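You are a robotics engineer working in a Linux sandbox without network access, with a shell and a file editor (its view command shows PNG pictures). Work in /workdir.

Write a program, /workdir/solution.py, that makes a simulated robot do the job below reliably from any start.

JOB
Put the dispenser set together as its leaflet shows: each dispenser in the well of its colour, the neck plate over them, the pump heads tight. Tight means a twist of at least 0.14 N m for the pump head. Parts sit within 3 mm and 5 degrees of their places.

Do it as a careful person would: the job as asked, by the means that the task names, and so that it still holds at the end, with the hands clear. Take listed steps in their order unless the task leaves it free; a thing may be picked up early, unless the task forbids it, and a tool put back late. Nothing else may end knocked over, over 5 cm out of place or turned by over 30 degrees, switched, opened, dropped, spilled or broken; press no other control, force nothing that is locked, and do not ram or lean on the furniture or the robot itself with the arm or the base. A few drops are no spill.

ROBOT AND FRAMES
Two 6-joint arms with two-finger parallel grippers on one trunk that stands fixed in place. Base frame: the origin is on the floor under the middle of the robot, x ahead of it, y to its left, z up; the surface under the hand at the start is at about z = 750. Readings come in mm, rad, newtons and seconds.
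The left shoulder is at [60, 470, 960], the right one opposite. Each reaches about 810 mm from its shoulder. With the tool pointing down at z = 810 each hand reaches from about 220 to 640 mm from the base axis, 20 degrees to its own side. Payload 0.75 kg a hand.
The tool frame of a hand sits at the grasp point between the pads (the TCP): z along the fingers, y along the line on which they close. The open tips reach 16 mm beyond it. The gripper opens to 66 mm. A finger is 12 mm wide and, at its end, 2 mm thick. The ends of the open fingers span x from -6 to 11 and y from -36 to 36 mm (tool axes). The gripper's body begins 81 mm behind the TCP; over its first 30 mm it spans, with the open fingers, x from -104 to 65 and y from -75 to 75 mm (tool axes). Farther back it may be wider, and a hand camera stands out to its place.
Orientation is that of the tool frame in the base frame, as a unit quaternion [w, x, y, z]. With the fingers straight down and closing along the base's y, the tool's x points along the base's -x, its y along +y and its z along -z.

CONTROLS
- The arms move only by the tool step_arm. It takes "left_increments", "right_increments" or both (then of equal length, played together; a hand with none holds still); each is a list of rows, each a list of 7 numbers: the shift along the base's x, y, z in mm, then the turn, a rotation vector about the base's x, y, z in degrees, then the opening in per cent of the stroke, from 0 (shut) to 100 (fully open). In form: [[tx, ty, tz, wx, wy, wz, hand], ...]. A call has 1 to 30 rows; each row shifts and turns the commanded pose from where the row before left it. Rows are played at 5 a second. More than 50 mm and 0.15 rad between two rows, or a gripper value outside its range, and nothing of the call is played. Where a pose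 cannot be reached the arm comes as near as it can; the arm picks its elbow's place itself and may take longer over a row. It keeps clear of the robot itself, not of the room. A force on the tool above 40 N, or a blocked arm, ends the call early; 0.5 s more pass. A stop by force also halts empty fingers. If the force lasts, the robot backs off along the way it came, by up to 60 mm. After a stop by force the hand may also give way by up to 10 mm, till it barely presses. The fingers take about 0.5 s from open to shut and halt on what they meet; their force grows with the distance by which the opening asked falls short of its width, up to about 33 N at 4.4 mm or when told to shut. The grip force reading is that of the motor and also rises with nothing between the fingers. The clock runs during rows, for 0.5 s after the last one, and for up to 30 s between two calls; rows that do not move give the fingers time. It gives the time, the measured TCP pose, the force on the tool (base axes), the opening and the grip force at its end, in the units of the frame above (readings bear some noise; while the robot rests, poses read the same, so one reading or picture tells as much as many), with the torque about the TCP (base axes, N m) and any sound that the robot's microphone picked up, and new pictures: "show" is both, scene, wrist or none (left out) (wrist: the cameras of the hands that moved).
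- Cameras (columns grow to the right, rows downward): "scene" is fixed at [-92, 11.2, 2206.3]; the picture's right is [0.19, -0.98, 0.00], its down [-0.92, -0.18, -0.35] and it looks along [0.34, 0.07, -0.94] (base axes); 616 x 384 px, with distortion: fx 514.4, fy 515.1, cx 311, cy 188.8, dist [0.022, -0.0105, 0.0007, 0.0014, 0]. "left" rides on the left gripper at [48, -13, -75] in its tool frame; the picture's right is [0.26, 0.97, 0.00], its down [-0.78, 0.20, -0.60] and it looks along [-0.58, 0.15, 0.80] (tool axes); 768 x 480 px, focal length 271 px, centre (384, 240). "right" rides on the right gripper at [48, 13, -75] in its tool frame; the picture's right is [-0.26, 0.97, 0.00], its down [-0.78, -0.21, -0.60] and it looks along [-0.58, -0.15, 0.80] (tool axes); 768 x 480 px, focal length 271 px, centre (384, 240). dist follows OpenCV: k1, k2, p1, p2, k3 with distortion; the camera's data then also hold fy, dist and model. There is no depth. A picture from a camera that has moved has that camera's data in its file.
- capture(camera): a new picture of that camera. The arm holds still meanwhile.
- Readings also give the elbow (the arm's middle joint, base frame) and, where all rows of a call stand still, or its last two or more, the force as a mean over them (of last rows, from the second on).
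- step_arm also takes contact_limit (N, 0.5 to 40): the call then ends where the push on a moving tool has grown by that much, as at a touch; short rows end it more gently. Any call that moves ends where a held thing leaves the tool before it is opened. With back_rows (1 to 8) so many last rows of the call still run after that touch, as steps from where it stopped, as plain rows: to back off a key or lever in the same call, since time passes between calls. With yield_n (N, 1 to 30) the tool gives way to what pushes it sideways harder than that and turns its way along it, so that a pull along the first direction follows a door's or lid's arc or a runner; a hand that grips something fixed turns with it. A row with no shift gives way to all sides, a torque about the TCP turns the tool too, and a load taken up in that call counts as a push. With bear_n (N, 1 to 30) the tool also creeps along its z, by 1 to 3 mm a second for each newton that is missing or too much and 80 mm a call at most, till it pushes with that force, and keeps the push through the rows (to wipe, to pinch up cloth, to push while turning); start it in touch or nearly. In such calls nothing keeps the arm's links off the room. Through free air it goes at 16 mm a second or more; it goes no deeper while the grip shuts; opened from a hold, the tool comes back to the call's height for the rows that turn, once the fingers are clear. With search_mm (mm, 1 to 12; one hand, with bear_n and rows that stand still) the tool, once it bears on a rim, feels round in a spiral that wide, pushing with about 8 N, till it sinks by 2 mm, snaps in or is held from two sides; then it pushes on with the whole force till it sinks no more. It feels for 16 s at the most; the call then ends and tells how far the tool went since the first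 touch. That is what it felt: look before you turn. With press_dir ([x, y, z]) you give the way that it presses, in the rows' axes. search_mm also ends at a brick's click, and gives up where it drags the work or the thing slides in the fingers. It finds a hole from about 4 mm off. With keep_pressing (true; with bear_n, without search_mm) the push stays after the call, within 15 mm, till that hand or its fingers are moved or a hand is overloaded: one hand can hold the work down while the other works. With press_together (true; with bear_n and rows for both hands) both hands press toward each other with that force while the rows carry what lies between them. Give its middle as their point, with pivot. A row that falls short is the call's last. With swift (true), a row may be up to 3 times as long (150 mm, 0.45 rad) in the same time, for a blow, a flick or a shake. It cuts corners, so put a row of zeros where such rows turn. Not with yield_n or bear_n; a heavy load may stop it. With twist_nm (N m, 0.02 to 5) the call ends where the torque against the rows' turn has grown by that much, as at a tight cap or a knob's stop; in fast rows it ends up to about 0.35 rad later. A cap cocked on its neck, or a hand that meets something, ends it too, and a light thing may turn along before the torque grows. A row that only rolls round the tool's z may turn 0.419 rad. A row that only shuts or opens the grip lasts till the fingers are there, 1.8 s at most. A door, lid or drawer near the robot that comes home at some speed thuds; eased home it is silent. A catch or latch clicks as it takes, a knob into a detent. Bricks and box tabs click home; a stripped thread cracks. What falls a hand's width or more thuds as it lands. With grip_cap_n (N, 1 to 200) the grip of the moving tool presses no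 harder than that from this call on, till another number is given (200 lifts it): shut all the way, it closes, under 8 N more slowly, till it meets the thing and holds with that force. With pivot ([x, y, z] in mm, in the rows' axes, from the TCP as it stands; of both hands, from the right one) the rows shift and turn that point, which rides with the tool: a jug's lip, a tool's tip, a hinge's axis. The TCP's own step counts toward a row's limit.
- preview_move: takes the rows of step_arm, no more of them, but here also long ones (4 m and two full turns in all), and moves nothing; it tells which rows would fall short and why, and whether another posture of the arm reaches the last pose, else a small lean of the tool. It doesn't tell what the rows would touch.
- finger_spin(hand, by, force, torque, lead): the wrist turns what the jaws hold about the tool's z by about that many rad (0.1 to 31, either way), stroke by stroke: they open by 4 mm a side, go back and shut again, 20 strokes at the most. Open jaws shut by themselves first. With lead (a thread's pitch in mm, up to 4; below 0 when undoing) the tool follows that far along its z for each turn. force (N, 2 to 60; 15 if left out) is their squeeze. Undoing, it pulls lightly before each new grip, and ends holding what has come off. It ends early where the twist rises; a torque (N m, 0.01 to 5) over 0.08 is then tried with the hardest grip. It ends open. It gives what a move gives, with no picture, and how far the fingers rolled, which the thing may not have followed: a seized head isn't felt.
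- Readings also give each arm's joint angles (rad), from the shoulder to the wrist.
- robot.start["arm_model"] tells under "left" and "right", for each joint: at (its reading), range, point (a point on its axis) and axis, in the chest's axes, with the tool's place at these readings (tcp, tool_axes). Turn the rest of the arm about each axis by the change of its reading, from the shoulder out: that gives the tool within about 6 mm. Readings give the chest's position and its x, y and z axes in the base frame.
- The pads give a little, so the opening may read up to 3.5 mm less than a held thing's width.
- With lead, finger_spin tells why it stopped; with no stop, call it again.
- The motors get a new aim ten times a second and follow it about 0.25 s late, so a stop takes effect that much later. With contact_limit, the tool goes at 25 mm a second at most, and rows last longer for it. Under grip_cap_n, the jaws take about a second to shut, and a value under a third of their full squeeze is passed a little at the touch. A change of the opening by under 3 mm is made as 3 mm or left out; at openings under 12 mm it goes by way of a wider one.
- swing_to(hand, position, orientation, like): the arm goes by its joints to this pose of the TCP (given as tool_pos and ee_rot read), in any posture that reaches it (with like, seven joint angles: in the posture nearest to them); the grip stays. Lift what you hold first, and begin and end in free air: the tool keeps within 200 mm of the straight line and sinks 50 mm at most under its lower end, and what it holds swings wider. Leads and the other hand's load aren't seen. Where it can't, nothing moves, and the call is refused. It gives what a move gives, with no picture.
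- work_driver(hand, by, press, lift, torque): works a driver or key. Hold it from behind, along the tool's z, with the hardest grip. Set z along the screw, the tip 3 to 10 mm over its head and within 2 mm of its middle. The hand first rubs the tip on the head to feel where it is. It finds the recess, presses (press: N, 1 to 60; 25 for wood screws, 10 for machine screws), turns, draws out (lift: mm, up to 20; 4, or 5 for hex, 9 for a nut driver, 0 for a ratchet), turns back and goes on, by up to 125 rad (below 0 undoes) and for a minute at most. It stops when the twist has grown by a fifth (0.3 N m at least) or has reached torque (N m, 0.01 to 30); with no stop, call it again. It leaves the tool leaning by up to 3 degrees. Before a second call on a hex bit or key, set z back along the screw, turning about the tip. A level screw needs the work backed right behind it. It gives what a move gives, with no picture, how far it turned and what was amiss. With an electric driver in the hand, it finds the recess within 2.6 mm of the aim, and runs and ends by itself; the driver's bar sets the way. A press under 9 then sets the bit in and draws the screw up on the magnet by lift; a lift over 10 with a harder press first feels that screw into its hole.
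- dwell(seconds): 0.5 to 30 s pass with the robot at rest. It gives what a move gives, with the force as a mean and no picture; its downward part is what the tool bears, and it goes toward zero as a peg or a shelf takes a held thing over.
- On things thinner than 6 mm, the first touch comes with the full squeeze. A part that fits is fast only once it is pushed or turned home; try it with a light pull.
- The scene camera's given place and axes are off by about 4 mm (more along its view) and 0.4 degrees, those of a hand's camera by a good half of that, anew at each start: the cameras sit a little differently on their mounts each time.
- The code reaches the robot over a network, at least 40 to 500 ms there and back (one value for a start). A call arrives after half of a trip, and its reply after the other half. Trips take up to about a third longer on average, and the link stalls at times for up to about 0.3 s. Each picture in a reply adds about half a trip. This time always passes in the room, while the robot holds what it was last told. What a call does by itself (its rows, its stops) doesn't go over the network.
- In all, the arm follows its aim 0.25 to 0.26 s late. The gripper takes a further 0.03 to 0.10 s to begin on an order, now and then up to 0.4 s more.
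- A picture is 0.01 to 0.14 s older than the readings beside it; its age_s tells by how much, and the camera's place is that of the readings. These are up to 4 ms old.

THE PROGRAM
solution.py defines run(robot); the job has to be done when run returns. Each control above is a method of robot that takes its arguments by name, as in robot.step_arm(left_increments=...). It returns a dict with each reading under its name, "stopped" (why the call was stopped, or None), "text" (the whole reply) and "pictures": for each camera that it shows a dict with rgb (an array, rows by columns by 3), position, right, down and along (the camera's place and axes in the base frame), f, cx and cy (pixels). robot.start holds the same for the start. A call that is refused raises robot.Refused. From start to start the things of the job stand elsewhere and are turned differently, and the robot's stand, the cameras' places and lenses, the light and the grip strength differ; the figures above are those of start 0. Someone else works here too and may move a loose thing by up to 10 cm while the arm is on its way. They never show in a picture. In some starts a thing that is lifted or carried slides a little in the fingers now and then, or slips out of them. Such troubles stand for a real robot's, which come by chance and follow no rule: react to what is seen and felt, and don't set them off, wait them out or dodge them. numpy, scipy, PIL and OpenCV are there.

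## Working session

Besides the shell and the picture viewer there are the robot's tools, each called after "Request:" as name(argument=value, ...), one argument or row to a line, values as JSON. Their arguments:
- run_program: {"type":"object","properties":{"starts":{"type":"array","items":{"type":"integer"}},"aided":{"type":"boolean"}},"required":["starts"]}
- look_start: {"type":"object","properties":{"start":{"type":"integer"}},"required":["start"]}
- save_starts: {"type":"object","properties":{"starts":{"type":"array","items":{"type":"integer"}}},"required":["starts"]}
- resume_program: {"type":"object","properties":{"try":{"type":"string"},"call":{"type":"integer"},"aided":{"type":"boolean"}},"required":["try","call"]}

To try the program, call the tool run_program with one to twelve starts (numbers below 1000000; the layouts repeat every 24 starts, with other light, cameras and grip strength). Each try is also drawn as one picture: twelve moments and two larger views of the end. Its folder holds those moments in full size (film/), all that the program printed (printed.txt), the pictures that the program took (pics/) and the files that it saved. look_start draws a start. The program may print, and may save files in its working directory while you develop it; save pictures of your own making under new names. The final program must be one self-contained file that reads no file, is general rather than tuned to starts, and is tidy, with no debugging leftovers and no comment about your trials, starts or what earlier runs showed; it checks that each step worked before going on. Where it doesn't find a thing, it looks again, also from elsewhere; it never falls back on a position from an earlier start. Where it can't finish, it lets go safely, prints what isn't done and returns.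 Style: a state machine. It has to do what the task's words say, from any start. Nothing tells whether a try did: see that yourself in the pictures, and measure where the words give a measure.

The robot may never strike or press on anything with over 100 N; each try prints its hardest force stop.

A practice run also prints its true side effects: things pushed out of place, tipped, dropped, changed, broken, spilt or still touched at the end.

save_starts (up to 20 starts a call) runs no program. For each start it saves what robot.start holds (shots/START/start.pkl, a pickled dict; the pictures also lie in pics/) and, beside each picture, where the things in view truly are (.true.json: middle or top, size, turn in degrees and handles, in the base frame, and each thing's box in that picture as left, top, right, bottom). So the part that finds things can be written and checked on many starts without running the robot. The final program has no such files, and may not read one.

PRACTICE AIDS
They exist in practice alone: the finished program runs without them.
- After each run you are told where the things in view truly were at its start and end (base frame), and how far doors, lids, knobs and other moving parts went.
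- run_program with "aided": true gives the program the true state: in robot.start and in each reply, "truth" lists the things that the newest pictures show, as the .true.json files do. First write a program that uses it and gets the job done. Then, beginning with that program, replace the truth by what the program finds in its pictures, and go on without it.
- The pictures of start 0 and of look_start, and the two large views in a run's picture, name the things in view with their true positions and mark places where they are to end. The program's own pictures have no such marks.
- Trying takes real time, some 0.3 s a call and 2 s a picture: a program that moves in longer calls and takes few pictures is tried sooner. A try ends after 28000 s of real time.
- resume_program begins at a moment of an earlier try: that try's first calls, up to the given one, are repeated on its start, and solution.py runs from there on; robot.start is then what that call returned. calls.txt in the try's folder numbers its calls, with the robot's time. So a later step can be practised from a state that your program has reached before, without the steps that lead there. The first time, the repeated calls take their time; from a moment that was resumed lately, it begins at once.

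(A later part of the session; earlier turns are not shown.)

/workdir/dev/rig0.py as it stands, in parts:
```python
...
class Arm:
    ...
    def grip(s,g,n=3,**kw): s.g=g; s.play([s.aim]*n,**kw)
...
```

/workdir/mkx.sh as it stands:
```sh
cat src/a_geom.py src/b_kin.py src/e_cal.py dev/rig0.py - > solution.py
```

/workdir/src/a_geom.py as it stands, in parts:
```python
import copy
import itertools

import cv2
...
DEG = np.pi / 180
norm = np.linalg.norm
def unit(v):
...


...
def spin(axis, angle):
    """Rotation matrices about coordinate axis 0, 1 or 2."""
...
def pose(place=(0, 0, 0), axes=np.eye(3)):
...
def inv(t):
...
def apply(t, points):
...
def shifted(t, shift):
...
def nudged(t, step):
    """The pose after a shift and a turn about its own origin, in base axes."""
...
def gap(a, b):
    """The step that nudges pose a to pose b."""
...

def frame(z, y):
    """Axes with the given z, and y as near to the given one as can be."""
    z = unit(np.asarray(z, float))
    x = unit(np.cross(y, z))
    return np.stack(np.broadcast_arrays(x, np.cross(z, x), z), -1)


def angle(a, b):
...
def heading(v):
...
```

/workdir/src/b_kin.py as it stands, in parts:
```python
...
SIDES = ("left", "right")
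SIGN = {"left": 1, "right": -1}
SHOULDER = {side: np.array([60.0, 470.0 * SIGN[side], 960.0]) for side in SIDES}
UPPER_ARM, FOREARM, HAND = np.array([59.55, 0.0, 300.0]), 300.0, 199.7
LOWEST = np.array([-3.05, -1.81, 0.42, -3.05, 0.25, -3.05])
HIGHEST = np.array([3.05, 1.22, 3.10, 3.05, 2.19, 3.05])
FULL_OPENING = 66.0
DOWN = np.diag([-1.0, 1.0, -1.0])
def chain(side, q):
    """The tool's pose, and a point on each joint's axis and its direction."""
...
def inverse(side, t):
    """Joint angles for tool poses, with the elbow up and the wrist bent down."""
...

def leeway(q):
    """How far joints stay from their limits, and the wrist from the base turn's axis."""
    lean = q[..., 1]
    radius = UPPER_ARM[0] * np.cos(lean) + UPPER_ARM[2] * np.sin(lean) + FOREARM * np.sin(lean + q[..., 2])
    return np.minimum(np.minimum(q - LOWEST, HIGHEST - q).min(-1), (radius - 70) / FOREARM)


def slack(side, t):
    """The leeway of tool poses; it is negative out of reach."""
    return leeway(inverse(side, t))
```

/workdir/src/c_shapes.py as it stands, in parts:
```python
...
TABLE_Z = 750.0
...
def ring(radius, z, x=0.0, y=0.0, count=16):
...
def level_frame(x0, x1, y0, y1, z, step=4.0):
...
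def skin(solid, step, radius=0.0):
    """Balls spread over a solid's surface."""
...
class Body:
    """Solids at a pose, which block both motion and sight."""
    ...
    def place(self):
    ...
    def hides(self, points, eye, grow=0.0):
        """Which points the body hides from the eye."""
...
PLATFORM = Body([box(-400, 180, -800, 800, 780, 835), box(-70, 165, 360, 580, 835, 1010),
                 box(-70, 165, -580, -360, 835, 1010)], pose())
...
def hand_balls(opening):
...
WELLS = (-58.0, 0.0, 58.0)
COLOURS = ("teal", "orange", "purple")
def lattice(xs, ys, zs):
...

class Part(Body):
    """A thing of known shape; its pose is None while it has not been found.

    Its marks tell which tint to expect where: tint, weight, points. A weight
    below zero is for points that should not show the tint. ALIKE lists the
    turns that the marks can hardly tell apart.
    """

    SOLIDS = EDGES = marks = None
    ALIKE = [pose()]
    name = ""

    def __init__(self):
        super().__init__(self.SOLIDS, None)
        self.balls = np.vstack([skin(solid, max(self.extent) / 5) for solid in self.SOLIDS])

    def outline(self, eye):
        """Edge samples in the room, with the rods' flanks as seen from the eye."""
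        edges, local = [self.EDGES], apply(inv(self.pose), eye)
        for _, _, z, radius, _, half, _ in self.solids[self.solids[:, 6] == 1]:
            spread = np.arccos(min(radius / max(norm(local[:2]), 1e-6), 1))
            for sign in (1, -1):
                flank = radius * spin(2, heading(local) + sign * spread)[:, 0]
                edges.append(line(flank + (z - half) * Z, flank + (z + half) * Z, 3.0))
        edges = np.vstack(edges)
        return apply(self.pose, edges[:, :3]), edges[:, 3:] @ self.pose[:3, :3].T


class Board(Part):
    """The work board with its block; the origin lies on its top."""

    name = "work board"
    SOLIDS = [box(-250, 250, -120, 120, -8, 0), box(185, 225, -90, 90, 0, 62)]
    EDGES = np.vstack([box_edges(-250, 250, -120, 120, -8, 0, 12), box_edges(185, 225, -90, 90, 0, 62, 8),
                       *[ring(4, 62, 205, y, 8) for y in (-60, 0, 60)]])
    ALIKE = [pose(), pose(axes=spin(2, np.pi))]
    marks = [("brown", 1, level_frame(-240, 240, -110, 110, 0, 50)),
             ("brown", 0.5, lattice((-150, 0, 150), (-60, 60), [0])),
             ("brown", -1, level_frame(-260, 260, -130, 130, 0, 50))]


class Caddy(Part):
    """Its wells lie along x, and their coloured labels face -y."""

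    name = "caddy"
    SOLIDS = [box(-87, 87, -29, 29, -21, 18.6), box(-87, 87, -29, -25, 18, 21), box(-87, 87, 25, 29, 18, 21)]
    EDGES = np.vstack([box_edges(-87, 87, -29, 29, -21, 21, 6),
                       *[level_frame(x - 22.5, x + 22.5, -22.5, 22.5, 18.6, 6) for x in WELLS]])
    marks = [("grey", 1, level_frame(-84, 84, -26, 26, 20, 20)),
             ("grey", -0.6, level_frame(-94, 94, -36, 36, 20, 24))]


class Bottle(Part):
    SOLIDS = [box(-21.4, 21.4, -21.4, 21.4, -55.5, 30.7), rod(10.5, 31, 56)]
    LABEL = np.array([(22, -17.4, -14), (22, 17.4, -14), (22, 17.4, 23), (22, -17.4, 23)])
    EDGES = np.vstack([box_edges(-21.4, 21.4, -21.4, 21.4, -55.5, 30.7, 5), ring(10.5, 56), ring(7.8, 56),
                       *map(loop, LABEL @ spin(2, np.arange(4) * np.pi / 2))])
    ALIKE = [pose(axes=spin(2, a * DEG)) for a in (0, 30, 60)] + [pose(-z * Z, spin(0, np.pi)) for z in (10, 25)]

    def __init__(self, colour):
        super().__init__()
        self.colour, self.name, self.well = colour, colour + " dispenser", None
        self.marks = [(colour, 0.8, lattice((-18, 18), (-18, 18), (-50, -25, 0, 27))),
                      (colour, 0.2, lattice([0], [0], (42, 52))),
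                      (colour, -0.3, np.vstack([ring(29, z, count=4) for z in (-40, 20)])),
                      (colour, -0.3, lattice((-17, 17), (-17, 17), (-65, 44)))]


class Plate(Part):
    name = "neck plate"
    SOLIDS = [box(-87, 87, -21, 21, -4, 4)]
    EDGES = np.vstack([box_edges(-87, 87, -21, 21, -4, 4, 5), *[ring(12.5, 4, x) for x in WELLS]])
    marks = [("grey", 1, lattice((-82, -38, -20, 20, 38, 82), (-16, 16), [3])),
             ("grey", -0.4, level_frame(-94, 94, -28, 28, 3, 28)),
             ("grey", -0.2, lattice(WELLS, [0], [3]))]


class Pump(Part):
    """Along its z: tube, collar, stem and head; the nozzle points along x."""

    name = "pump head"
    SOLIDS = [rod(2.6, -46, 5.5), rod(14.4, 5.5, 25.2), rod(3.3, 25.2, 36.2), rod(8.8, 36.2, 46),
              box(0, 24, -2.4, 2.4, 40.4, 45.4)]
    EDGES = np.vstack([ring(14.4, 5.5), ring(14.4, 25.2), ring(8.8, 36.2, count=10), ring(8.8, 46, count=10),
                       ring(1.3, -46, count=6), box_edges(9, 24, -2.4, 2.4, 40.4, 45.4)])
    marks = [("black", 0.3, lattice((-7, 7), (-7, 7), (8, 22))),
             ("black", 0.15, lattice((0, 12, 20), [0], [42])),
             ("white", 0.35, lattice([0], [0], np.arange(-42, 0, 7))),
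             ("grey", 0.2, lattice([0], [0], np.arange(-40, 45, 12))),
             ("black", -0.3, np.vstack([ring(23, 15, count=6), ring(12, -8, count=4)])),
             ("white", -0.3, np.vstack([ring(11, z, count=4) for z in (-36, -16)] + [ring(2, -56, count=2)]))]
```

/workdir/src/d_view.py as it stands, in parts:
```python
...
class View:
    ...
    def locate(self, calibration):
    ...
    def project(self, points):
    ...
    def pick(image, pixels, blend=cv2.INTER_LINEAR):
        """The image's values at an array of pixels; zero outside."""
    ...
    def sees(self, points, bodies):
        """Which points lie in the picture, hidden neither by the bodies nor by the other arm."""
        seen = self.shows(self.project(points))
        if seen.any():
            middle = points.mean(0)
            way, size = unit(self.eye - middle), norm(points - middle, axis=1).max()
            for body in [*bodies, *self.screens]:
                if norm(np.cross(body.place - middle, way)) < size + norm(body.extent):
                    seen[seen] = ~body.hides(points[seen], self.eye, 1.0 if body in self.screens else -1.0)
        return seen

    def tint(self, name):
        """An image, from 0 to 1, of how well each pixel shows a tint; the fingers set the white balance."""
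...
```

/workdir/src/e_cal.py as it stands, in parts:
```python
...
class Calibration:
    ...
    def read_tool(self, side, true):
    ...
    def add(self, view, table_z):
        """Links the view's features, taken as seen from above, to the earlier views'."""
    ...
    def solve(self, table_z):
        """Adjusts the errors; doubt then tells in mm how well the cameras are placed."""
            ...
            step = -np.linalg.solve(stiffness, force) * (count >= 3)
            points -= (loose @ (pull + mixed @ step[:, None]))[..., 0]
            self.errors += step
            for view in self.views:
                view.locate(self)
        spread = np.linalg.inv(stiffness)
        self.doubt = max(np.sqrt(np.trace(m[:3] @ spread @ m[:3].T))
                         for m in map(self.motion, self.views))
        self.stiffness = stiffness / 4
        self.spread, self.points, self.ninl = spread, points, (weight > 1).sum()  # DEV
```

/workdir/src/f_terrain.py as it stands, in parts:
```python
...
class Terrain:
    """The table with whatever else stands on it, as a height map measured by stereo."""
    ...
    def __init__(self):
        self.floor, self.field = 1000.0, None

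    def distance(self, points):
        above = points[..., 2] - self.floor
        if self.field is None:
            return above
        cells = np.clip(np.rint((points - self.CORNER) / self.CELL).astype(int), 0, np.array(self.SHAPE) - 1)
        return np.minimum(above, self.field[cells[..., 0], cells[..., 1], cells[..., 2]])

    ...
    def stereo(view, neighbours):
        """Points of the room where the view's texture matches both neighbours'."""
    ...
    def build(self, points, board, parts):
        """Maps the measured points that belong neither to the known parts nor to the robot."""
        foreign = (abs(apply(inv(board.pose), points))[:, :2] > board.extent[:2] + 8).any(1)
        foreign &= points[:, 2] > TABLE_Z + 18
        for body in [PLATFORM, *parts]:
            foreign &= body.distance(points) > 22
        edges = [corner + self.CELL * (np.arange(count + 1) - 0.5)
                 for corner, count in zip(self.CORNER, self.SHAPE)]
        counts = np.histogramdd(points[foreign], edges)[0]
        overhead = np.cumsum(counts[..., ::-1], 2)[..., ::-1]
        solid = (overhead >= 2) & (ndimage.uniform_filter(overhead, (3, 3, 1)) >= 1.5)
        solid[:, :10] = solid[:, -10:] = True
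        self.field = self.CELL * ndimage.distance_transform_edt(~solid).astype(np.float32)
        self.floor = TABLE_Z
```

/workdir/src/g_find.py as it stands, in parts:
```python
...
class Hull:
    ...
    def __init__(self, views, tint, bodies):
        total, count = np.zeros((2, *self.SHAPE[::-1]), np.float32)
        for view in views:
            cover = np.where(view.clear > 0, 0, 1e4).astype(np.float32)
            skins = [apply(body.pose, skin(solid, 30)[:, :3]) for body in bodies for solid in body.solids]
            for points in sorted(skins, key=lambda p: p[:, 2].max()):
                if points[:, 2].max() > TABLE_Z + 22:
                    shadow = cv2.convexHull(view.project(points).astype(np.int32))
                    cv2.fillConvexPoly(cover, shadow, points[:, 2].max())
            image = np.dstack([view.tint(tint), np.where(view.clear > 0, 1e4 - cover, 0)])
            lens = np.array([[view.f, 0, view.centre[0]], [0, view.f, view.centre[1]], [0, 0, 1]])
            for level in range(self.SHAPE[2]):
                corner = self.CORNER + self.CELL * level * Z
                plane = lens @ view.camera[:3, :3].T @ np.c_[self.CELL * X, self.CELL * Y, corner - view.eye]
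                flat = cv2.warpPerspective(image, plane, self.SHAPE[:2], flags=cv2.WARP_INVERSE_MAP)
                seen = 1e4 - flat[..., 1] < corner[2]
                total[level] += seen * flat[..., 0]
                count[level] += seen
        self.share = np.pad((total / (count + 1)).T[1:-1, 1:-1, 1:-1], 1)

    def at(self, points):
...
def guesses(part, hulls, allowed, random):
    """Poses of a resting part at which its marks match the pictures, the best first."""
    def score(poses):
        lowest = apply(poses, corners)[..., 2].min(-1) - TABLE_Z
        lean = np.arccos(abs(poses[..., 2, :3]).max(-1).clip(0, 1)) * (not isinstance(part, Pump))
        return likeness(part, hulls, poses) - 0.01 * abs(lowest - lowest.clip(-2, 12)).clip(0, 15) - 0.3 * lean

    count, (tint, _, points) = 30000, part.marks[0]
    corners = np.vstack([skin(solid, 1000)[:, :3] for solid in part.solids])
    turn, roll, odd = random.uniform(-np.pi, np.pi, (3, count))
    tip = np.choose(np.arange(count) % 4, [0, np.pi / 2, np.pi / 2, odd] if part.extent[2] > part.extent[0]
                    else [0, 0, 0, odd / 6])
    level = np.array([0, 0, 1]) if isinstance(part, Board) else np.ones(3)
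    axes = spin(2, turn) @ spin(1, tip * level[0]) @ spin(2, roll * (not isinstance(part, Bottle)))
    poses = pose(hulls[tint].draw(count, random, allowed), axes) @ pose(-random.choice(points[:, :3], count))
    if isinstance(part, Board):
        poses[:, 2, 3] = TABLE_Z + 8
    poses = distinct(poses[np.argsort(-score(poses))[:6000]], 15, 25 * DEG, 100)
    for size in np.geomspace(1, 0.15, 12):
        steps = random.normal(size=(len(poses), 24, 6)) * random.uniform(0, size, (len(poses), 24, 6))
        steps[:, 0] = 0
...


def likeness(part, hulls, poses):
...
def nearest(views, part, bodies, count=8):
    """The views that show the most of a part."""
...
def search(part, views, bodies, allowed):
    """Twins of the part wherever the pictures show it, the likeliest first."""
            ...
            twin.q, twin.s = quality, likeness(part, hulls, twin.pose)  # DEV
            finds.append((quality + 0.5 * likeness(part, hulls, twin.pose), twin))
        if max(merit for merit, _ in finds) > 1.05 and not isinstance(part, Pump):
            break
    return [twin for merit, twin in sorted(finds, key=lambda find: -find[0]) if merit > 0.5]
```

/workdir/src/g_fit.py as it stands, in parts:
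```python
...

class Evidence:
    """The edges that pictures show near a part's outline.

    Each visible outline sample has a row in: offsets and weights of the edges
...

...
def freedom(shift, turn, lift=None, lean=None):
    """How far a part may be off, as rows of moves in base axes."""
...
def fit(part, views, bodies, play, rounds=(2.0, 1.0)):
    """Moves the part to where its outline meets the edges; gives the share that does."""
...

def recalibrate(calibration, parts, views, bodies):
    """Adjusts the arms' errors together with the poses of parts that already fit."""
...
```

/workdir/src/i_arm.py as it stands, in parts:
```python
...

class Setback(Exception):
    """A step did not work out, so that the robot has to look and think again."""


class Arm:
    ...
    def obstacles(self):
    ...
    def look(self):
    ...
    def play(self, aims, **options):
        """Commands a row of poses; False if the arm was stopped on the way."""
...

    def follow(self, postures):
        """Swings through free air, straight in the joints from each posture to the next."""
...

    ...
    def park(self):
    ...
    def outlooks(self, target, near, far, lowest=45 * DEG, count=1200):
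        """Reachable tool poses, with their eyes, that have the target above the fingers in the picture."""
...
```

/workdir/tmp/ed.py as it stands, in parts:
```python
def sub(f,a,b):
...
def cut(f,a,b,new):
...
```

View /workdir/tmp/m.png

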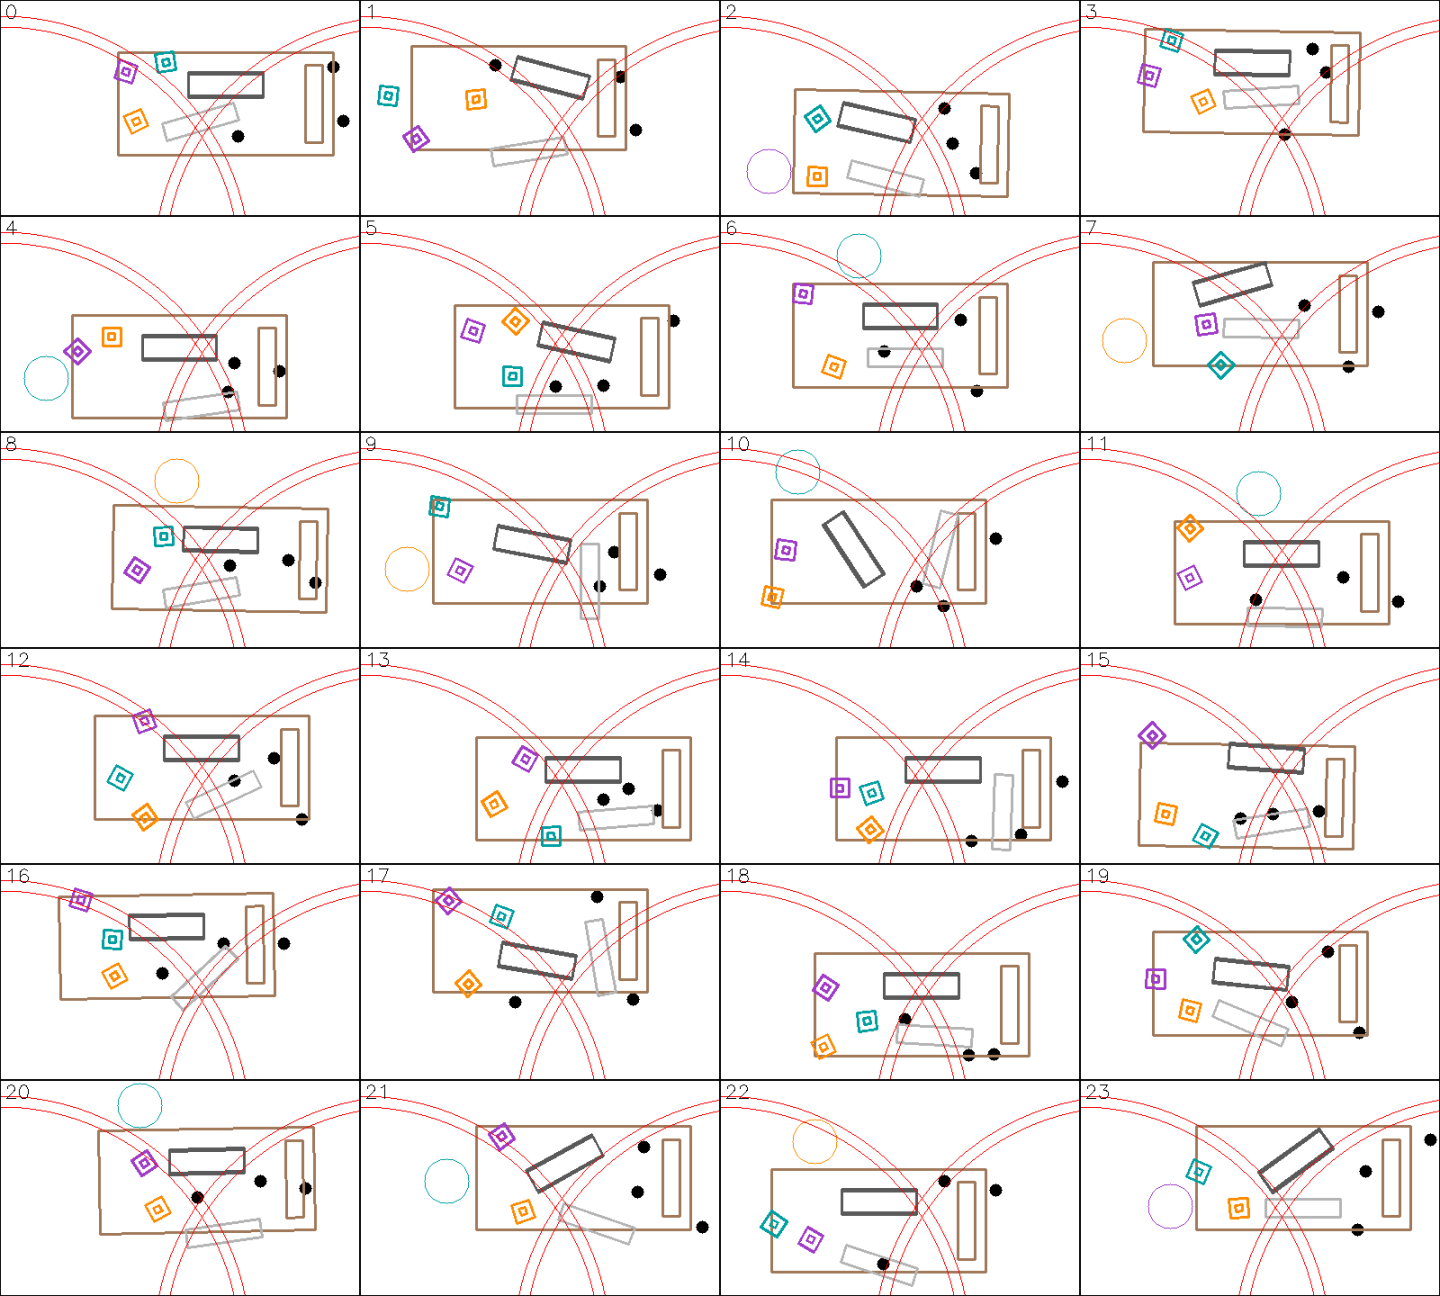

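```bash
cd /workdir
cat > tmp/e.py <<'E'
exec(open('tmp/ed.py').read())
sub('src/a_geom.py','import copy\nimport itertools\n','import collections\nimport copy\nimport enum\nimport itertools\n')
cut('src/b_kin.py','def leeway','def slack','''def leeway(q):
    """How far joints stay from their limits, the wrist from the base, and the hand from the forearm."""
    lean = q[..., 1]
    radius = UPPER_ARM[0] * np.cos(lean) + UPPER_ARM[2] * np.sin(lean) + FOREARM * np.sin(lean + q[..., 2])
    return np.min([np.minimum(q - LOWEST, HIGHEST - q).min(-1), (radius - 70) / FOREARM,
                   np.maximum(1.8 - q[..., 4], 2.3 - abs(q[..., 5]))], 0)


def stretch(side, points):
    """The level distance of points from a shoulder."""
    return norm((points - SHOULDER[side])[..., :2], axis=-1)


''')
# ---- parts: grips
sub('src/c_shapes.py','''class Part(Body):''','''def holds(spots, turns, pitches, depths):
    """Poses of a part in the tool frame that have its spots between the pads."""
    pads = np.array([3.5, 0, 0]) + np.multiply.outer(depths, Z)
    return pose(pads) @ inv(pose(spots, spin(2, turns * DEG) @ spin(1, pitches * DEG) @ DOWN))


class Part(Body):''')
sub('src/c_shapes.py','''    turns that the marks can hardly tell apart.
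''','''    turns that the marks can hardly tell apart, and ENTRY is how far it goes
    down into its seat. Its grips are random holds with their widths and costs.
''')
sub('src/c_shapes.py','''             ("grey", -0.6, level_frame(-94, 94, -36, 36, 20, 24))]
''','''             ("grey", -0.6, level_frame(-94, 94, -36, 36, 20, 24))]

    def grips(self, random, count, exact):
        x, z, pitch = random.uniform((-80, 0, -65), (80, 12, 65), (count, 3)).T
        return (holds(np.c_[x, 0 * x, z], random.choice((0, 180), count), pitch, 9),
                np.full(count, 58.0), 0.2 * z + 0.03 * abs(pitch))
''')
sub('src/c_shapes.py','''lattice((-17, 17), (-17, 17), (-65, 44)))]
''','''lattice((-17, 17), (-17, 17), (-65, 44)))]

    def grips(self, random, count, exact):
        z, pitch = random.uniform((-4, -80), (22, 80), (count, 2)).T
        best = 12 * self.pose[2, 2]
        return (holds(np.outer(z, Z), random.choice((0, 90, 180, 270), count), pitch, 3),
                np.full(count, 44.0), 0.2 * abs(z - best) + 0.05 * abs(pitch))
''')
sub('src/c_shapes.py','''    LABEL = np''','''    ENTRY = 34.0
    LABEL = np''')
sub('src/c_shapes.py','''             ("grey", -0.2, lattice(WELLS, [0], [3]))]
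''','''             ("grey", -0.2, lattice(WELLS, [0], [3]))]
    ENTRY = 24.0

    def grips(self, random, count, exact):
        x, pitch = random.uniform((-78, -50), (78, 50), (count, 2)).T
        z = 5 * abs(np.sin(pitch * DEG)) - 2.6
        return (holds(np.c_[x, 0 * x, z], random.choice((0, 180), count), pitch, 16),
                np.full(count, 42.0), 0.1 * abs(x) + 0.06 * abs(pitch))
''')
sub('src/c_shapes.py','''[ring(2, -56, count=2)]))]
''','''[ring(2, -56, count=2)]))]
    ENTRY = 61.0

    def grips(self, random, count, exact):
        """By the collar; by the tube too if it need not be held exactly."""
        z, turn, pitch, depth = random.uniform((-28, 0, -80, 2), (-5, 360, 80, 11), (count, 4)).T
        tube = (random.random(count) < 0.4) & (not exact)
        pitch, depth = np.where(tube, [np.sign(pitch) * 55 + pitch * 0.9, 9 + depth * 0.4], [pitch, depth])
        return (holds(np.outer(np.where(tube, z, 15.5), Z), turn, pitch, depth), np.where(tube, 5.2, 28.8),
                np.where(tube, 6 - 0.1 * z, 0.3 * depth + 0.04 * abs(pitch)))
''')
sub('src/f_terrain.py','''        self.floor = TABLE_Z
''','')
sub('src/f_terrain.py','''        self.floor, self.field = 1000.0, None

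    def distance(self, points):
        above = points[..., 2] - self.floor
        if self.field is None:
            return above
''','''        self.field = None

    def distance(self, points):
        if self.field is None:
            return points[..., 2] - (TABLE_Z + 270)
''')
sub('src/f_terrain.py','np.minimum(above, self.field[cells[..., 0], cells[..., 1], cells[..., 2]])','self.field[cells[..., 0], cells[..., 1], cells[..., 2]]')
sub('src/g_find.py','''            finds.append((quality + 0.5 * likeness(part, hulls, twin.pose), twin))
        if max(merit for merit, _ in finds) > 1.05''','''            finds.append(((quality > FAIR) * (quality + 0.5 * likeness(part, hulls, twin.pose)), twin))
        if max(merit for merit, _ in finds) > 1.0''')
sub('src/g_find.py','if merit > 0.5]','if merit > 0.78]')
sub('src/g_fit.py','''

class Evidence:''','''
FAIR = 0.5  # the least share of an outline that lies on edges if the part is there


class Evidence:''')
cut('src/g_fit.py','def recalibrate',None,'')
sub('src/e_cal.py','''        self.stiffness = stiffness / 4
''','')
# ---- arm
sub('src/i_arm.py','''    def follow(self''','''    def grip(self, opening):
        self.asked_opening = min(opening, FULL_OPENING)
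        self.play([self.aim] * 3)

    def step(self, step):
        """Shifts and turns the commanded pose slowly."""
        count = int(max(norm(step[:3]) / 8, norm(step[3:]) / 0.12)) + 1
        return self.play([nudged(self.aim, step * (row + 1) / count) for row in range(count)])

    def glide(self, tool, stride=15.0, tolerance=1.2):
        """Goes straight to a pose, making up for the soft joints; gives what is left to go.

        It ends early, and eases off, where something is in the way.
        """
        start, force = self.read, self.force
        goal = self.calibration.read_tool(self.side, tool)
        if slack(self.side, tool) < -0.03:
            raise Setback("a pose is out of reach")
        way = gap(start, goal)
        count = int(size(way) / stride) + 1
        for done in range(count + 8):
            behind = gap(self.read, nudged(start, way * min(done / count, 1)))
            if done >= count and size(behind) < tolerance:
                break
            step = way / count * (done < count) + 0.7 * behind
            if not self.step(step):
                break
            if (force - self.force) @ unit(step[:3]) > BLOCKING_FORCE:
                self.step(-step)
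                break
        return size(gap(self.read, goal))

    def follow(self''')
sub('src/i_arm.py','''

class Setback''','''
BLOCKING_FORCE = 18.0


class Setback''')
sub('src/a_geom.py','''def frame(z''','''def size(step):
    """A step's length, with a degree counting as much as 1.2 mm."""
    return max(norm(step[:3]), 70 * norm(step[3:]))


def frame(z''')
sub('src/d_view.py','way, size = unit','way, radius = unit'); sub('src/d_view.py','< size + norm','< radius + norm')
sub('src/g_find.py','for size in np','for scale in np'); sub('src/g_find.py','uniform(0, size,','uniform(0, scale,')
E
python3 tmp/e.py
cat > src/h_room.py <<'E'
# -------------------------------------------------------------- the room

# Heights of the parts' origins over the caddy's when they sit; a pump head before it is screwed down.
SEAT_HEIGHT = {Bottle: 43.0, Plate: 79.0, Pump: 84.0}
THREAD_PITCH, THREAD_TURNS = 3.0, 2


class Room:
    """What is known of the things on the table, and how much space they leave."""

    def __init__(self):
        self.board, self.caddy, self.plate = Board(), Caddy(), Plate()
        self.bottles = [Bottle(colour) for colour in COLOURS]
        self.pumps = [Pump() for _ in WELLS]
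        self.pieces = [*self.bottles, self.plate, *self.pumps]
        self.parts = [self.board, self.caddy, *self.pieces]
        self.terrain = Terrain()
        self.unsure = True

    def known(self, *but):
        return [part for part in self.parts if part.pose is not None and part not in but]

    def seats(self, part):
        """The poses at which a piece sits in the set, whether they are free or not."""
        wells, count = {Bottle: ([part.well], 4), Plate: ([0], 2), Pump: (WELLS, 24)}[type(part)]
        return self.caddy.pose @ np.array([pose([x, 0, SEAT_HEIGHT[type(part)]], spin(2, 2 * np.pi * k / count))
                                           for x in wells for k in range(count)])

    def seat(self, part):
        """The seat nearest to the piece."""
        return min(self.seats(part), key=lambda seat: norm(gap(part.pose, seat) * [1, 1, 1, 10, 10, 10]))

    def sits(self, part):
        """Whether a piece is in its seat; for a pump head, whether its tube is in a neck."""
        if part.pose is None or self.caddy.pose is None:
            return False
        off = gap(self.seat(part), part.pose)
        if isinstance(part, Pump):
            return norm(off[:2]) < 9 and abs(off[2]) < 18 and norm(off[3:5]) < 22 * DEG
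        return norm(off[:2]) < 3.5 and abs(off[2]) < 3 and norm(off[3:]) < 4.5 * DEG

    def assembly(self):
        return [self.caddy, *filter(self.sits, self.pieces)]

    def loose(self):
        return [part for part in self.pieces if part.pose is not None and not self.sits(part)]

    def move_assembly(self, where):
        motion = where @ inv(self.caddy.pose)
        for part in self.assembly():
            part.pose = motion @ part.pose

    def height(self, points):
        """How far points are over the board or table, or, while unsure, over what may stand there."""
        if self.unsure:
            return points[..., 2] - (TABLE_Z + 135)
        local = apply(inv(self.board.pose), points)
        return local[..., 2] + np.clip((abs(local[..., :2]) - self.board.extent[:2]).max(-1) - 3, 0, 8)

    def space(self, tools, balls, bodies, grazing=False):
        """The least distance from everything of balls that ride on each tool pose.

        When grazing, mere points may come close to the board and table.
        """
        points = apply(tools, balls[:, :3])
        height = self.height(points) * np.where(grazing & (balls[:, 3] == 0), 60, 1)
        distance = np.minimum(height, self.terrain.distance(points))
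        for body in [PLATFORM, *bodies]:
            distance = np.minimum(distance, (body.block if body is self.board else body).distance(points))
        return (distance - balls[:, 3]).min(-1)

    def arm_space(self, side, joints, balls, bodies, grazing=False):
        """The same for arm postures, with the forearm."""
        tools, points, axes = chain(side, joints)
        forearms = pose(points[..., 2, :], frame(axes[..., 3, :], axes[..., 2, :]))
        sleeve = np.array([(0, 0, z, 45) for z in np.linspace(0, FOREARM, 7)])
        return np.minimum(self.space(tools, balls, bodies, grazing), self.space(forearms, sleeve, bodies))


E
cat > src/j_eyes.py <<'E'
# ------------------------------------------------------------ looking round


class Eyes:
    """Takes the hand cameras to where they see well, and keeps the room up to date."""

    def __init__(self, arms, room, calibration):
        self.arms, self.room, self.calibration = arms, room, calibration
        self.cloud = None

    def visit(self, arm, tools, merits, margin=30.0):
        """A view from the best of the tool poses that the arm gets to, as a list of one or none."""
        order = np.argsort(-merits)[:150]
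        postures = inverse(arm.side, tools[order])
        free = self.room.arm_space(arm.side, postures, arm.balls(), arm.obstacles()) > margin
        for posture in postures[free][:4]:
            route = arm.route(posture)
            if route:
                arm.follow(route)
                return [arm.look()]
        return []

    def tour(self, targets, origin, near, far):
        """Views of the table from unlike postures; the targets are mirrored for the right arm."""
        views, weights = [], np.array([2, 2, 2, 1, 1.5, 0.7])
        for arm in self.arms:
            arm.other.park()
            taken = [arm.joints * weights]
            for x, y in targets:
                tools = arm.outlooks(np.r_[origin[:2] + (x, y * SIGN[arm.side]), TABLE_Z + 10], near, far)[0][:150]
                distances = cdist(inverse(arm.side, tools) * weights, taken)
                views += self.visit(arm, tools, distances.min(1) - 0.25 * distances[:, -1])
                taken.append(arm.joints * weights)
        return views

    def examine(self, arm, points, bodies, eyes=(), count=1, margin=30.0):
        """Close views of the points, from directions unlike those of the given eyes and of each other."""
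        target, eyes, views = points.mean(0), list(eyes), []
        for _ in range(count):
            tools, spots = arm.outlooks(target, 150, 380, lowest=20 * DEG, count=3000)
            hidden = np.any([body.hides(points, spots[:, None], 1.0)
                             for body in [PLATFORM, *bodies, *arm.other.bodies()]], 0).mean(1)
            sight = target + np.multiply.outer(np.linspace(0.2, 1, 16), spots - target)
            merits = (-3 * hidden - 2 * (self.room.terrain.distance(sight).min(0) < 1)
                      - norm(spots - target, axis=1) / 200 - 0.1 * norm(inverse(arm.side, tools) - arm.joints, axis=1))
            if eyes:
                merits += 2 * np.min([np.sin(angle(spots - target, eye - target)) for eye in eyes], 0).clip(0, 0.8)
            views += self.visit(arm, tools, merits, margin)
            eyes += [view.eye for view in views]
        return views

    def calibrate(self, views):
        for view in views:
            self.calibration.add(view, TABLE_Z + 5)
        self.calibration.solve(TABLE_Z + 5)
        for view in views:
            view.locate(self.calibration)

    def survey(self, start):
        """Calibrates the arms from high up, finds the board and maps what stands round it."""
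        room = self.room
        views = start + self.tour([(330, 230), (500, 230), (520, 60), (400, 0), (330, 60), (420, 150)],
                                  40 * Y, 330, 450)
        self.calibrate(views)
        if self.calibration.doubt > 2 or not self.find([room.board], views):
            raise Setback("the work board was not found")
        triples = self.look_beyond_board()
        close = self.tour_board(mapped_from=triples)
        self.calibrate(close + [triple[1] for triple in triples])
        return views + close + [triple[1] for triple in triples]

    def look_beyond_board(self):
        """Triples of views, a short step apart, of the board's surroundings."""
        shots = {"right": [((0, -360, 20), -300, X), ((150, -150, 100), -190, Y)],
                 "left": [((150, 60, 100), 110, Y), ((170, 370, 140), 330, Y), ((-20, 440, 20), 380, -X)]}
        board, triples = self.room.board.place, []
        for arm in self.arms[::-1]:
            arm.other.park()
            for target, y, across in shots[arm.side]:
                eye = np.array([290, board[1] + y, TABLE_Z + 380])
                ray = board + target - eye
                tool = pose(eye, frame(ray, np.cross(ray, across)) @ frame([0, -0.55, 1], Y).T) @ inv(arm.mount)
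                triples.append([view for x, y in ((-22, 28), (0, 0), (28, 22))
                                for view in self.visit(arm, shifted(tool, [[x, y * SIGN[arm.side], 0]]), np.ones(1), 0)])
        return [triple for triple in triples if len(triple) == 3]

    def tour_board(self, mapped_from=()):
        if mapped_from:
            self.cloud = np.vstack([Terrain.stereo(middle, [a, b]) for a, middle, b in mapped_from])
            self.room.terrain.build(self.cloud, self.room.board, [])
        return self.tour([(-70, 40), (-70, 200), (-30, 290), (60, 270), (130, 150), (60, 30), (0, 160)],
                         self.room.board.place, 220, 340)

    def allowed(self, points):
        """Where a part may be: near the board, and inside nothing else."""
        room = self.room
        if room.board.pose is None:
            return np.ones(len(points), bool)
        free = [body.distance(points) > 2 for body in [PLATFORM, *room.known()] if not isinstance(body, Bottle)]
        return (np.all(free, 0) & (abs(apply(inv(room.board.pose), points))[:, :2] < (430, 280)).all(1)
                & (room.terrain.distance(points + 25 * Z) > 0) & (PLATFORM.distance(points + 50 * Z) > 15))

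    def find(self, parts, views):
        """Searches the pictures for parts that look alike; True if all were found."""
        missing = list(parts)
        while missing:
            placed = []
            for twin in search(missing[0], views, self.room.known(), self.allowed):
                if missing and all(norm(twin.place - other.place) > 24 for other in placed):
                    placed.append(missing.pop())
                    placed[-1].pose = twin.pose
            if not placed:
                return False
        return True

    def refit(self, part, views, play, at=None):
        """Fits a part near a pose, else near its own; it keeps its old pose if it is not there."""
        twin, others = part.at(part.pose if at is None else at), self.room.known(part)
        found = fit(twin, nearest(views, twin, others), others, play) > FAIR
        if found and part is self.room.caddy:
            self.room.move_assembly(twin.pose)
        elif found:
            part.pose = twin.pose
        return found

    def take_stock(self, views):
        """Finds every part that is in no hand: where it last was, else anywhere."""
        room = self.room
        held = [arm.load for arm in self.arms]
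        self.refit(room.board, views, freedom(5, 1.5, 1, 0.2))
        for part in room.known(room.board, *held):
            if not self.refit(part, views, freedom(4, 4)):
                part.pose = None
        for group in [*zip(room.bottles), [room.caddy], [room.plate], room.pumps]:
            missing = [part for part in group if part.pose is None]
            if not self.find(missing, views):
                raise Setback(f"a {group[0].name} was not found")
            if room.caddy in missing:
                self.read_labels(views)
        self.cloud = room.terrain.build(self.cloud, room.board, room.known())
        room.unsure = False

    def read_labels(self, views):
        """Tells each bottle its well, by the colours of the caddy's labels."""
        caddy, readings = self.room.caddy, []
        for where in (caddy.pose, caddy.pose @ pose(axes=spin(2, np.pi))):
            points = apply(where, np.vstack([lattice(x + np.arange(-18, 19, 6), [-30.5], (-2, 10)) for x in WELLS]))
            total, count = np.zeros((3, 3)), np.full((3, 1), 2.0)
            for view in nearest(views, caddy, [], 20):
                if unit(view.eye - caddy.place) @ where[:3, 1] < -0.3:
                    seen = view.sees(points, self.room.known(caddy)).reshape(3, -1, 1)
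                    tints = view.pick(np.dstack([view.tint(colour) for colour in COLOURS]), view.project(points))
                    total += (tints.reshape(3, -1, 3) * seen).sum(1)
                    count += seen.sum(1)
            readings += [(np.sort((total / count)[order, range(3)])[1:].prod(), order, where)
                         for order in itertools.permutations(range(3))]
        merit, order, caddy.pose = max(readings, key=lambda reading: reading[0])
        self.label_merit = merit, order  # DEV
        if merit < 0.05:
            caddy.pose = None
            raise Setback("the caddy's labels could not be read")
        for bottle, index in zip(self.room.bottles, order):
            bottle.well = WELLS[index]

    def keep_track(self, views, *needed):
        """Refits what the views show well; a part that has left its place is a setback."""
        room = self.room
        for part in room.known(room.board, *[arm.load for arm in self.arms]):
            points, others = apply(part.pose, part.balls[::5, :3]), room.known(part)
            good = [view for view in views
                    if view.sees(points, others).mean() > 0.5 and norm(view.eye - part.place) < 380]
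            if (len(good) >= 2 or part in needed) and not self.refit(part, views, freedom(3, 3, 1.5, 1.5)):
                raise Setback(f"the {part.name} is not where it was")

    def inspect(self, arm, part):
        arm.other.park()
        points = apply(part.pose, part.balls[::12, :3])
        views = self.examine(arm, points, self.room.known(part), count=2)
        self.keep_track(views, part)
        return views


E
cat > src/k_plan.py <<'E'
# ---------------------------------------------------------------- planning

Move = collections.namedtuple("Move", "merit arm part hold width opening goal")

APPROACH = 50.0  # how far behind a grasp the straight approach begins
HOVER = 14.0  # how far over its seat's mouth a part is lined up
RELEASE = 12.0  # how much wider the fingers open to let go
UPRIGHT_REACH = 568.0  # how far from its shoulder a hand works well pointing straight down


def backed(tools, distance):
    return tools @ pose(-distance * Z)


class Planner:
    """Chooses arms, holds and goals that are in reach and leave the most room."""

    def __init__(self, arms, room):
        self.arms, self.room = arms, room
        self.random = np.random.default_rng(0)
        self.margin = 3.0

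    def clearance(self, side, stations, openings, bodies):
        """The room for the hand at all stations of each candidate, or less than none out of reach."""
        least = np.full(len(openings), 30.0)
        for tools, opening in itertools.product(stations, np.unique(openings)):
            live = (least > 0) & (openings == opening)
            least[live] = np.minimum(least[live], self.room.arm_space(
                side, inverse(side, tools[live]), hand_balls(opening), bodies, grazing=True))
        return least

    def shortlist(self, side, stations, costs, count):
        """Indices of candidates in reach, the cheaper ones more likely, with their merits."""
        joints = inverse(side, np.array(stations))
        ease = leeway(joints).min(0)
        merits = 30 * np.minimum(ease, 0.25) - 3 * (abs(joints[0, :, 3]) - 1.3).clip(0) - costs
        order = np.argsort(-merits + self.random.normal(0, 4, len(ease)))
        order = order[ease[order] > 0.07][:count]
        return order, merits[order]

    def reward(self, space):
        return np.where(space > self.margin, np.interp(space, (0, 3, 7, 20), (-10, 0, 10, 15)), -np.inf)

    def grasps(self, arm, part, exact, bodies):
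        """Holds by which the arm can take the part: merits, holds, widths and openings."""
        holds, widths, costs = part.grips(self.random, 6000, exact)
        tools = part.pose @ inv(holds)
        costs = costs + 1e3 * (tools[:, 2, 2] > -0.3)
        order, merits = self.shortlist(arm.side, [tools, backed(tools, APPROACH), shifted(tools, 45 * Z)], costs, 300)
        holds, widths, tools = holds[order], widths[order], tools[order]
        spare = self.random.choice((9.0, 14.0, 20.0), len(order))
        openings = np.minimum(widths + spare, FULL_OPENING)
        stations = [backed(tools, distance) for distance in (0, 15, 32, APPROACH)]
        merits += self.reward(self.clearance(arm.side, stations, openings, bodies)) + 0.4 * (openings - widths)
        for width in np.unique(widths):
            balls = hand_balls(width)
            pinched = np.min([part.distance(apply(t, balls[:, :3])) - 2 * balls[:, 3].clip(0, 4)
                              for t in stations[:2]], (0, 2)) < -0.5
            merits[pinched & (widths == width)] = -np.inf
        good = merits > -100
        return merits[good], holds[good], widths[good], openings[good]

    def best_move(self, arm, part, grasps, goals, bonus, rise, bodies):
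        """The best pairing of a grasp with a goal, or None."""
        merits, holds, widths, openings = grasps
        grasp, goal = np.indices((len(holds), len(goals))).reshape(2, -1)
        tools = goals[goal] @ inv(holds[grasp])
        stations = np.array([tools, backed(tools, 20), backed(tools, APPROACH),
                             shifted(tools, rise / 2 * Z), shifted(tools, rise * Z)])
        order, merits = self.shortlist(arm.side, stations[::2], -merits[grasp] - bonus[goal], 200)
        merits += self.reward(np.minimum(
            self.clearance(arm.side, stations[:3, order], (widths[grasp[order]] + RELEASE).clip(0, FULL_OPENING), bodies),
            self.clearance(arm.side, stations[3:, order], widths[grasp[order]], bodies)))
        if not np.any(merits > -np.inf):
            return None
        i, j = grasp[order[merits.argmax()]], goal[order[merits.argmax()]]
        return Move(merits.max(), arm, part, holds[i], widths[i], openings[i], goals[j])

    def carry(self, part, goals, bonus, rise, exact, start=None):
        """The best way for either arm to bring a part, from its pose or the one given, to a goal."""
        bodies, moves = self.room.known(part), []
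        holders = [arm for arm in self.arms if arm.load is part and start is None]
        for arm in holders or self.arms:
            if holders:
                grasps = np.zeros(1), arm.hold[None], *np.full((2, 1), arm.opening)
            else:
                grasps = self.grasps(arm, part if start is None else part.at(start), exact, bodies)
            moves.append(self.best_move(arm, part, grasps, goals, bonus, rise, bodies))
        return best_of(moves)

    def to_seat(self, part, start=None):
        seats = self.room.seats(part)
        for other in self.room.pumps if isinstance(part, Pump) else []:
            if other is not part and self.room.sits(other):
                seats = seats[norm(seats[:, :3, 3] - other.place, axis=1) > 30]
        return self.carry(part, seats, np.zeros(len(seats)), part.ENTRY + HOVER, True, start)

    def on_board(self, part, axes, rim, count):
        """Random poses of a part resting on the board with the given axes, turned any way."""
        board = self.room.board
        turned = pose(axes=spin(2, self.random.uniform(-np.pi, np.pi, count)) @ axes, place=np.zeros((count, 3)))
        points = apply(turned, part.corners)
        limit = board.extent[:2] - rim
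        low, high = -limit - points[..., :2].min(1), limit - points[..., :2].max(1)
        places = np.c_[low + (high - low) * self.random.random((count, 2)), -points[..., 2].min(1)]
        return board.pose @ shifted(turned, places)

    def aside(self, part, onward):
        """A move to a free spot on the board; if onward, one from where the part can go to its seat."""
        room, axes = self.room, np.eye(3)
        if isinstance(part, Pump):
            axes = spin(1, -np.pi / 2) @ spin(2, -heading(part.pose[2]))
        spots = self.on_board(part, axes, 25 if isinstance(part, Pump) else 10, 1500)
        space = room.space(shifted(spots, 3 * Z), part.balls[::3], room.known(part), grazing=True)
        far = np.min([stretch(side, spots[:, :3, 3]) for side in SIDES], 0)
        bonus = 0.5 * space.clip(0, 50) - 0.1 * (far - 520).clip(0) - 1e3 * (space < 12)
        order = np.argsort(-bonus)[:min(120, np.sum(bonus > -100))]
        spots, bonus = spots[order], bonus[order]
        for _ in range(4):
            move = self.carry(part, spots, bonus, 30, False)
            if not move or not onward or self.to_seat(part, move.goal):
                return move
            bonus -= 20 * (norm(spots[:, :3, 3] - move.goal[:3, 3], axis=1) < 30)
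        return None

    def overreach(self, caddies):
        """By how much the farthest well lies beyond the reach of an upright hand."""
        wells = apply(caddies, lattice(WELLS, [0], [0]))
        return np.min([stretch(side, wells) for side in SIDES], 0).max(-1) - UPRIGHT_REACH

    def slides(self):
        """Poses of the caddy with all wells in reach, the handiest first, and their merits."""
        room, caddy = self.room, self.room.caddy
        goals = self.on_board(caddy, np.eye(3), 6, 40000)
        goals = goals[self.overreach(goals) < -8]
        wells = apply(goals, lattice(WELLS, [0], [100]))
        bonus = (-0.08 * norm(wells - apply(caddy.pose, lattice(WELLS, [0], [100])), axis=2).max(1)
                 - 0.2 * self.overreach(goals).clip(-25) + 0.1 * room.terrain.distance(wells).min(1).clip(0, 130)
                 - 0.1 * np.max([stretch(side, wells) for side in SIDES], (0, 2)).clip(690))
        order = np.argsort(-bonus)[:150]
        return goals[order], bonus[order]

    def swept(self, goal):
        """The caddy's poses on its way to a goal."""
        start = self.room.caddy.pose
        return np.array([nudged(start, share * gap(start, goal)) for share in np.linspace(0.1, 1, 10)])

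    def slide(self):
        """A move that draws the set over the board into reach."""
        room, (goals, bonus) = self.room, self.slides()
        others = room.known(*room.assembly())
        space = np.array([room.space(shifted(self.swept(goal), 5 * Z), room.caddy.balls, others, grazing=True)
                          for goal in goals]).reshape(-1, 10)
        free = (space > np.linspace(-2, 12, 10)).all(1)
        return self.carry(room.caddy, goals[free], (bonus + 0.2 * space[:, -1].clip(0, 45))[free], 0, True)

    def burdens(self, part):
        """The loose pieces that lie on or over a part."""
        def over(other):
            points = apply(other.pose, other.balls[:, :3])
            return any(part.distance(points - drop * Z).min() < min(part.distance(points).min() - 1, 1)
                       for drop in (3, 7, 12, 18, 24, 30))

        return [other for other in self.room.loose() if other.place[2] > part.place[2] and over(other)]

    def neighbours(self, part, poses):
        """The other loose pieces close to a part at any of the poses, the closest first."""
        points = apply(poses, part.balls[:, :3])
        near = {other: other.distance(points).min() for other in self.room.loose() if other is not part}
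        return sorted((other for other in near if near[other] < 60), key=near.get)

    def options(self):
        """Moves that bring the job on, from the most direct to those that only make room."""
        room = self.room
        loose = room.loose()
        due = [part for part in loose if type(part) is type(loose[0])]
        if all(isinstance(part, Pump) for part in loose) and self.overreach(room.caddy.pose) > 0:
            yield self.slide()
            for goal in self.slides()[0][:1]:
                for other in self.neighbours(room.caddy, self.swept(goal)):
                    yield self.aside(other, False)
            return
        if isinstance(due[0], Bottle):
            side = min(SIDES, key=lambda side: sum(stretch(side, part.place) for part in due))
            due.sort(key=lambda part: -stretch(side, room.seat(part)[:3, 3]))
        free = [part for part in due if not self.burdens(part)]
        if isinstance(due[0], Pump):
            yield best_of(map(self.to_seat, free))
        for part in free:
            yield self.to_seat(part) or self.aside(part, True)
        for part in due:
            for other in self.burdens(part) or self.neighbours(part, part.pose):
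                yield self.aside(other, False)

    def next_move(self):
        for self.margin in (3.0, 3.0, 0.5):
            for move in filter(None, self.options()):
                return move
        raise Setback("no part can be moved safely")


def best_of(moves):
    return max(filter(None, moves), key=lambda move: move.merit, default=None)


E
cat > tmp/e.py <<'E'
exec(open('tmp/ed.py').read())
sub('src/c_shapes.py','''for solid in self.SOLIDS])

''','''for solid in self.SOLIDS])
        self.corners = np.vstack([skin(solid, max(solid[3:6]) * (2 - 1.5 * solid[6]))[:, :3] for solid in self.SOLIDS])

''')
sub('src/c_shapes.py','''    name = ""
''','''    name, well = "", 0.0
''')
sub('src/c_shapes.py','''self.colour, self.name, self.well = colour, colour + " dispenser", None''','''self.name = colour + " dispenser"''')
sub('src/c_shapes.py','''level_frame(-260, 260, -130, 130, 0, 50))]
''','''level_frame(-260, 260, -130, 130, 0, 50))]

    @property
    def block(self):
        return Body(self.solids[1:], self.pose)
''')
sub('src/g_find.py','''    corners = np.vstack([skin(solid, 1000)[:, :3] for solid in part.solids])
''','')
sub('src/g_find.py','apply(poses, corners)','apply(poses, part.corners[::3])')
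sub('src/f_terrain.py','''.astype(np.float32)

''' if 0 else '''distance_transform_edt(~solid).astype(np.float32)
''','''distance_transform_edt(~solid).astype(np.float32)
        return points[foreign]
''')
sub('src/f_terrain.py','"""Maps the measured points','"""Maps, and gives, the measured points')
E
python3 tmp/e.py; python3 -c "
exec(open('tmp/lib.py').read())
r=Room(); print([(p.name,len(p.balls),len(p.corners)) for p in r.parts],len(hand_balls(40)))"; ls runs/018_start24; head -5 runs/018_start24/calls.txt
```

```text
[('work board', 162, 16), ('caddy', 254, 24), ('teal dispenser', 196, 106), ('orange dispenser', 196, 106), ('purple dispenser', 196, 106), ('neck plate', 88, 8), ('pump head', 164, 260), ('pump head', 164, 260), ('pump head', 164, 260)] 513
calls.txt
film
film.png
pics
printed.txt
solution.py
survey.pkl
1 4.3 s step_arm
2 10.7 s step_arm
3 10.8 s capture
4 18.1 s step_arm
5 22.7 s step_arm
```

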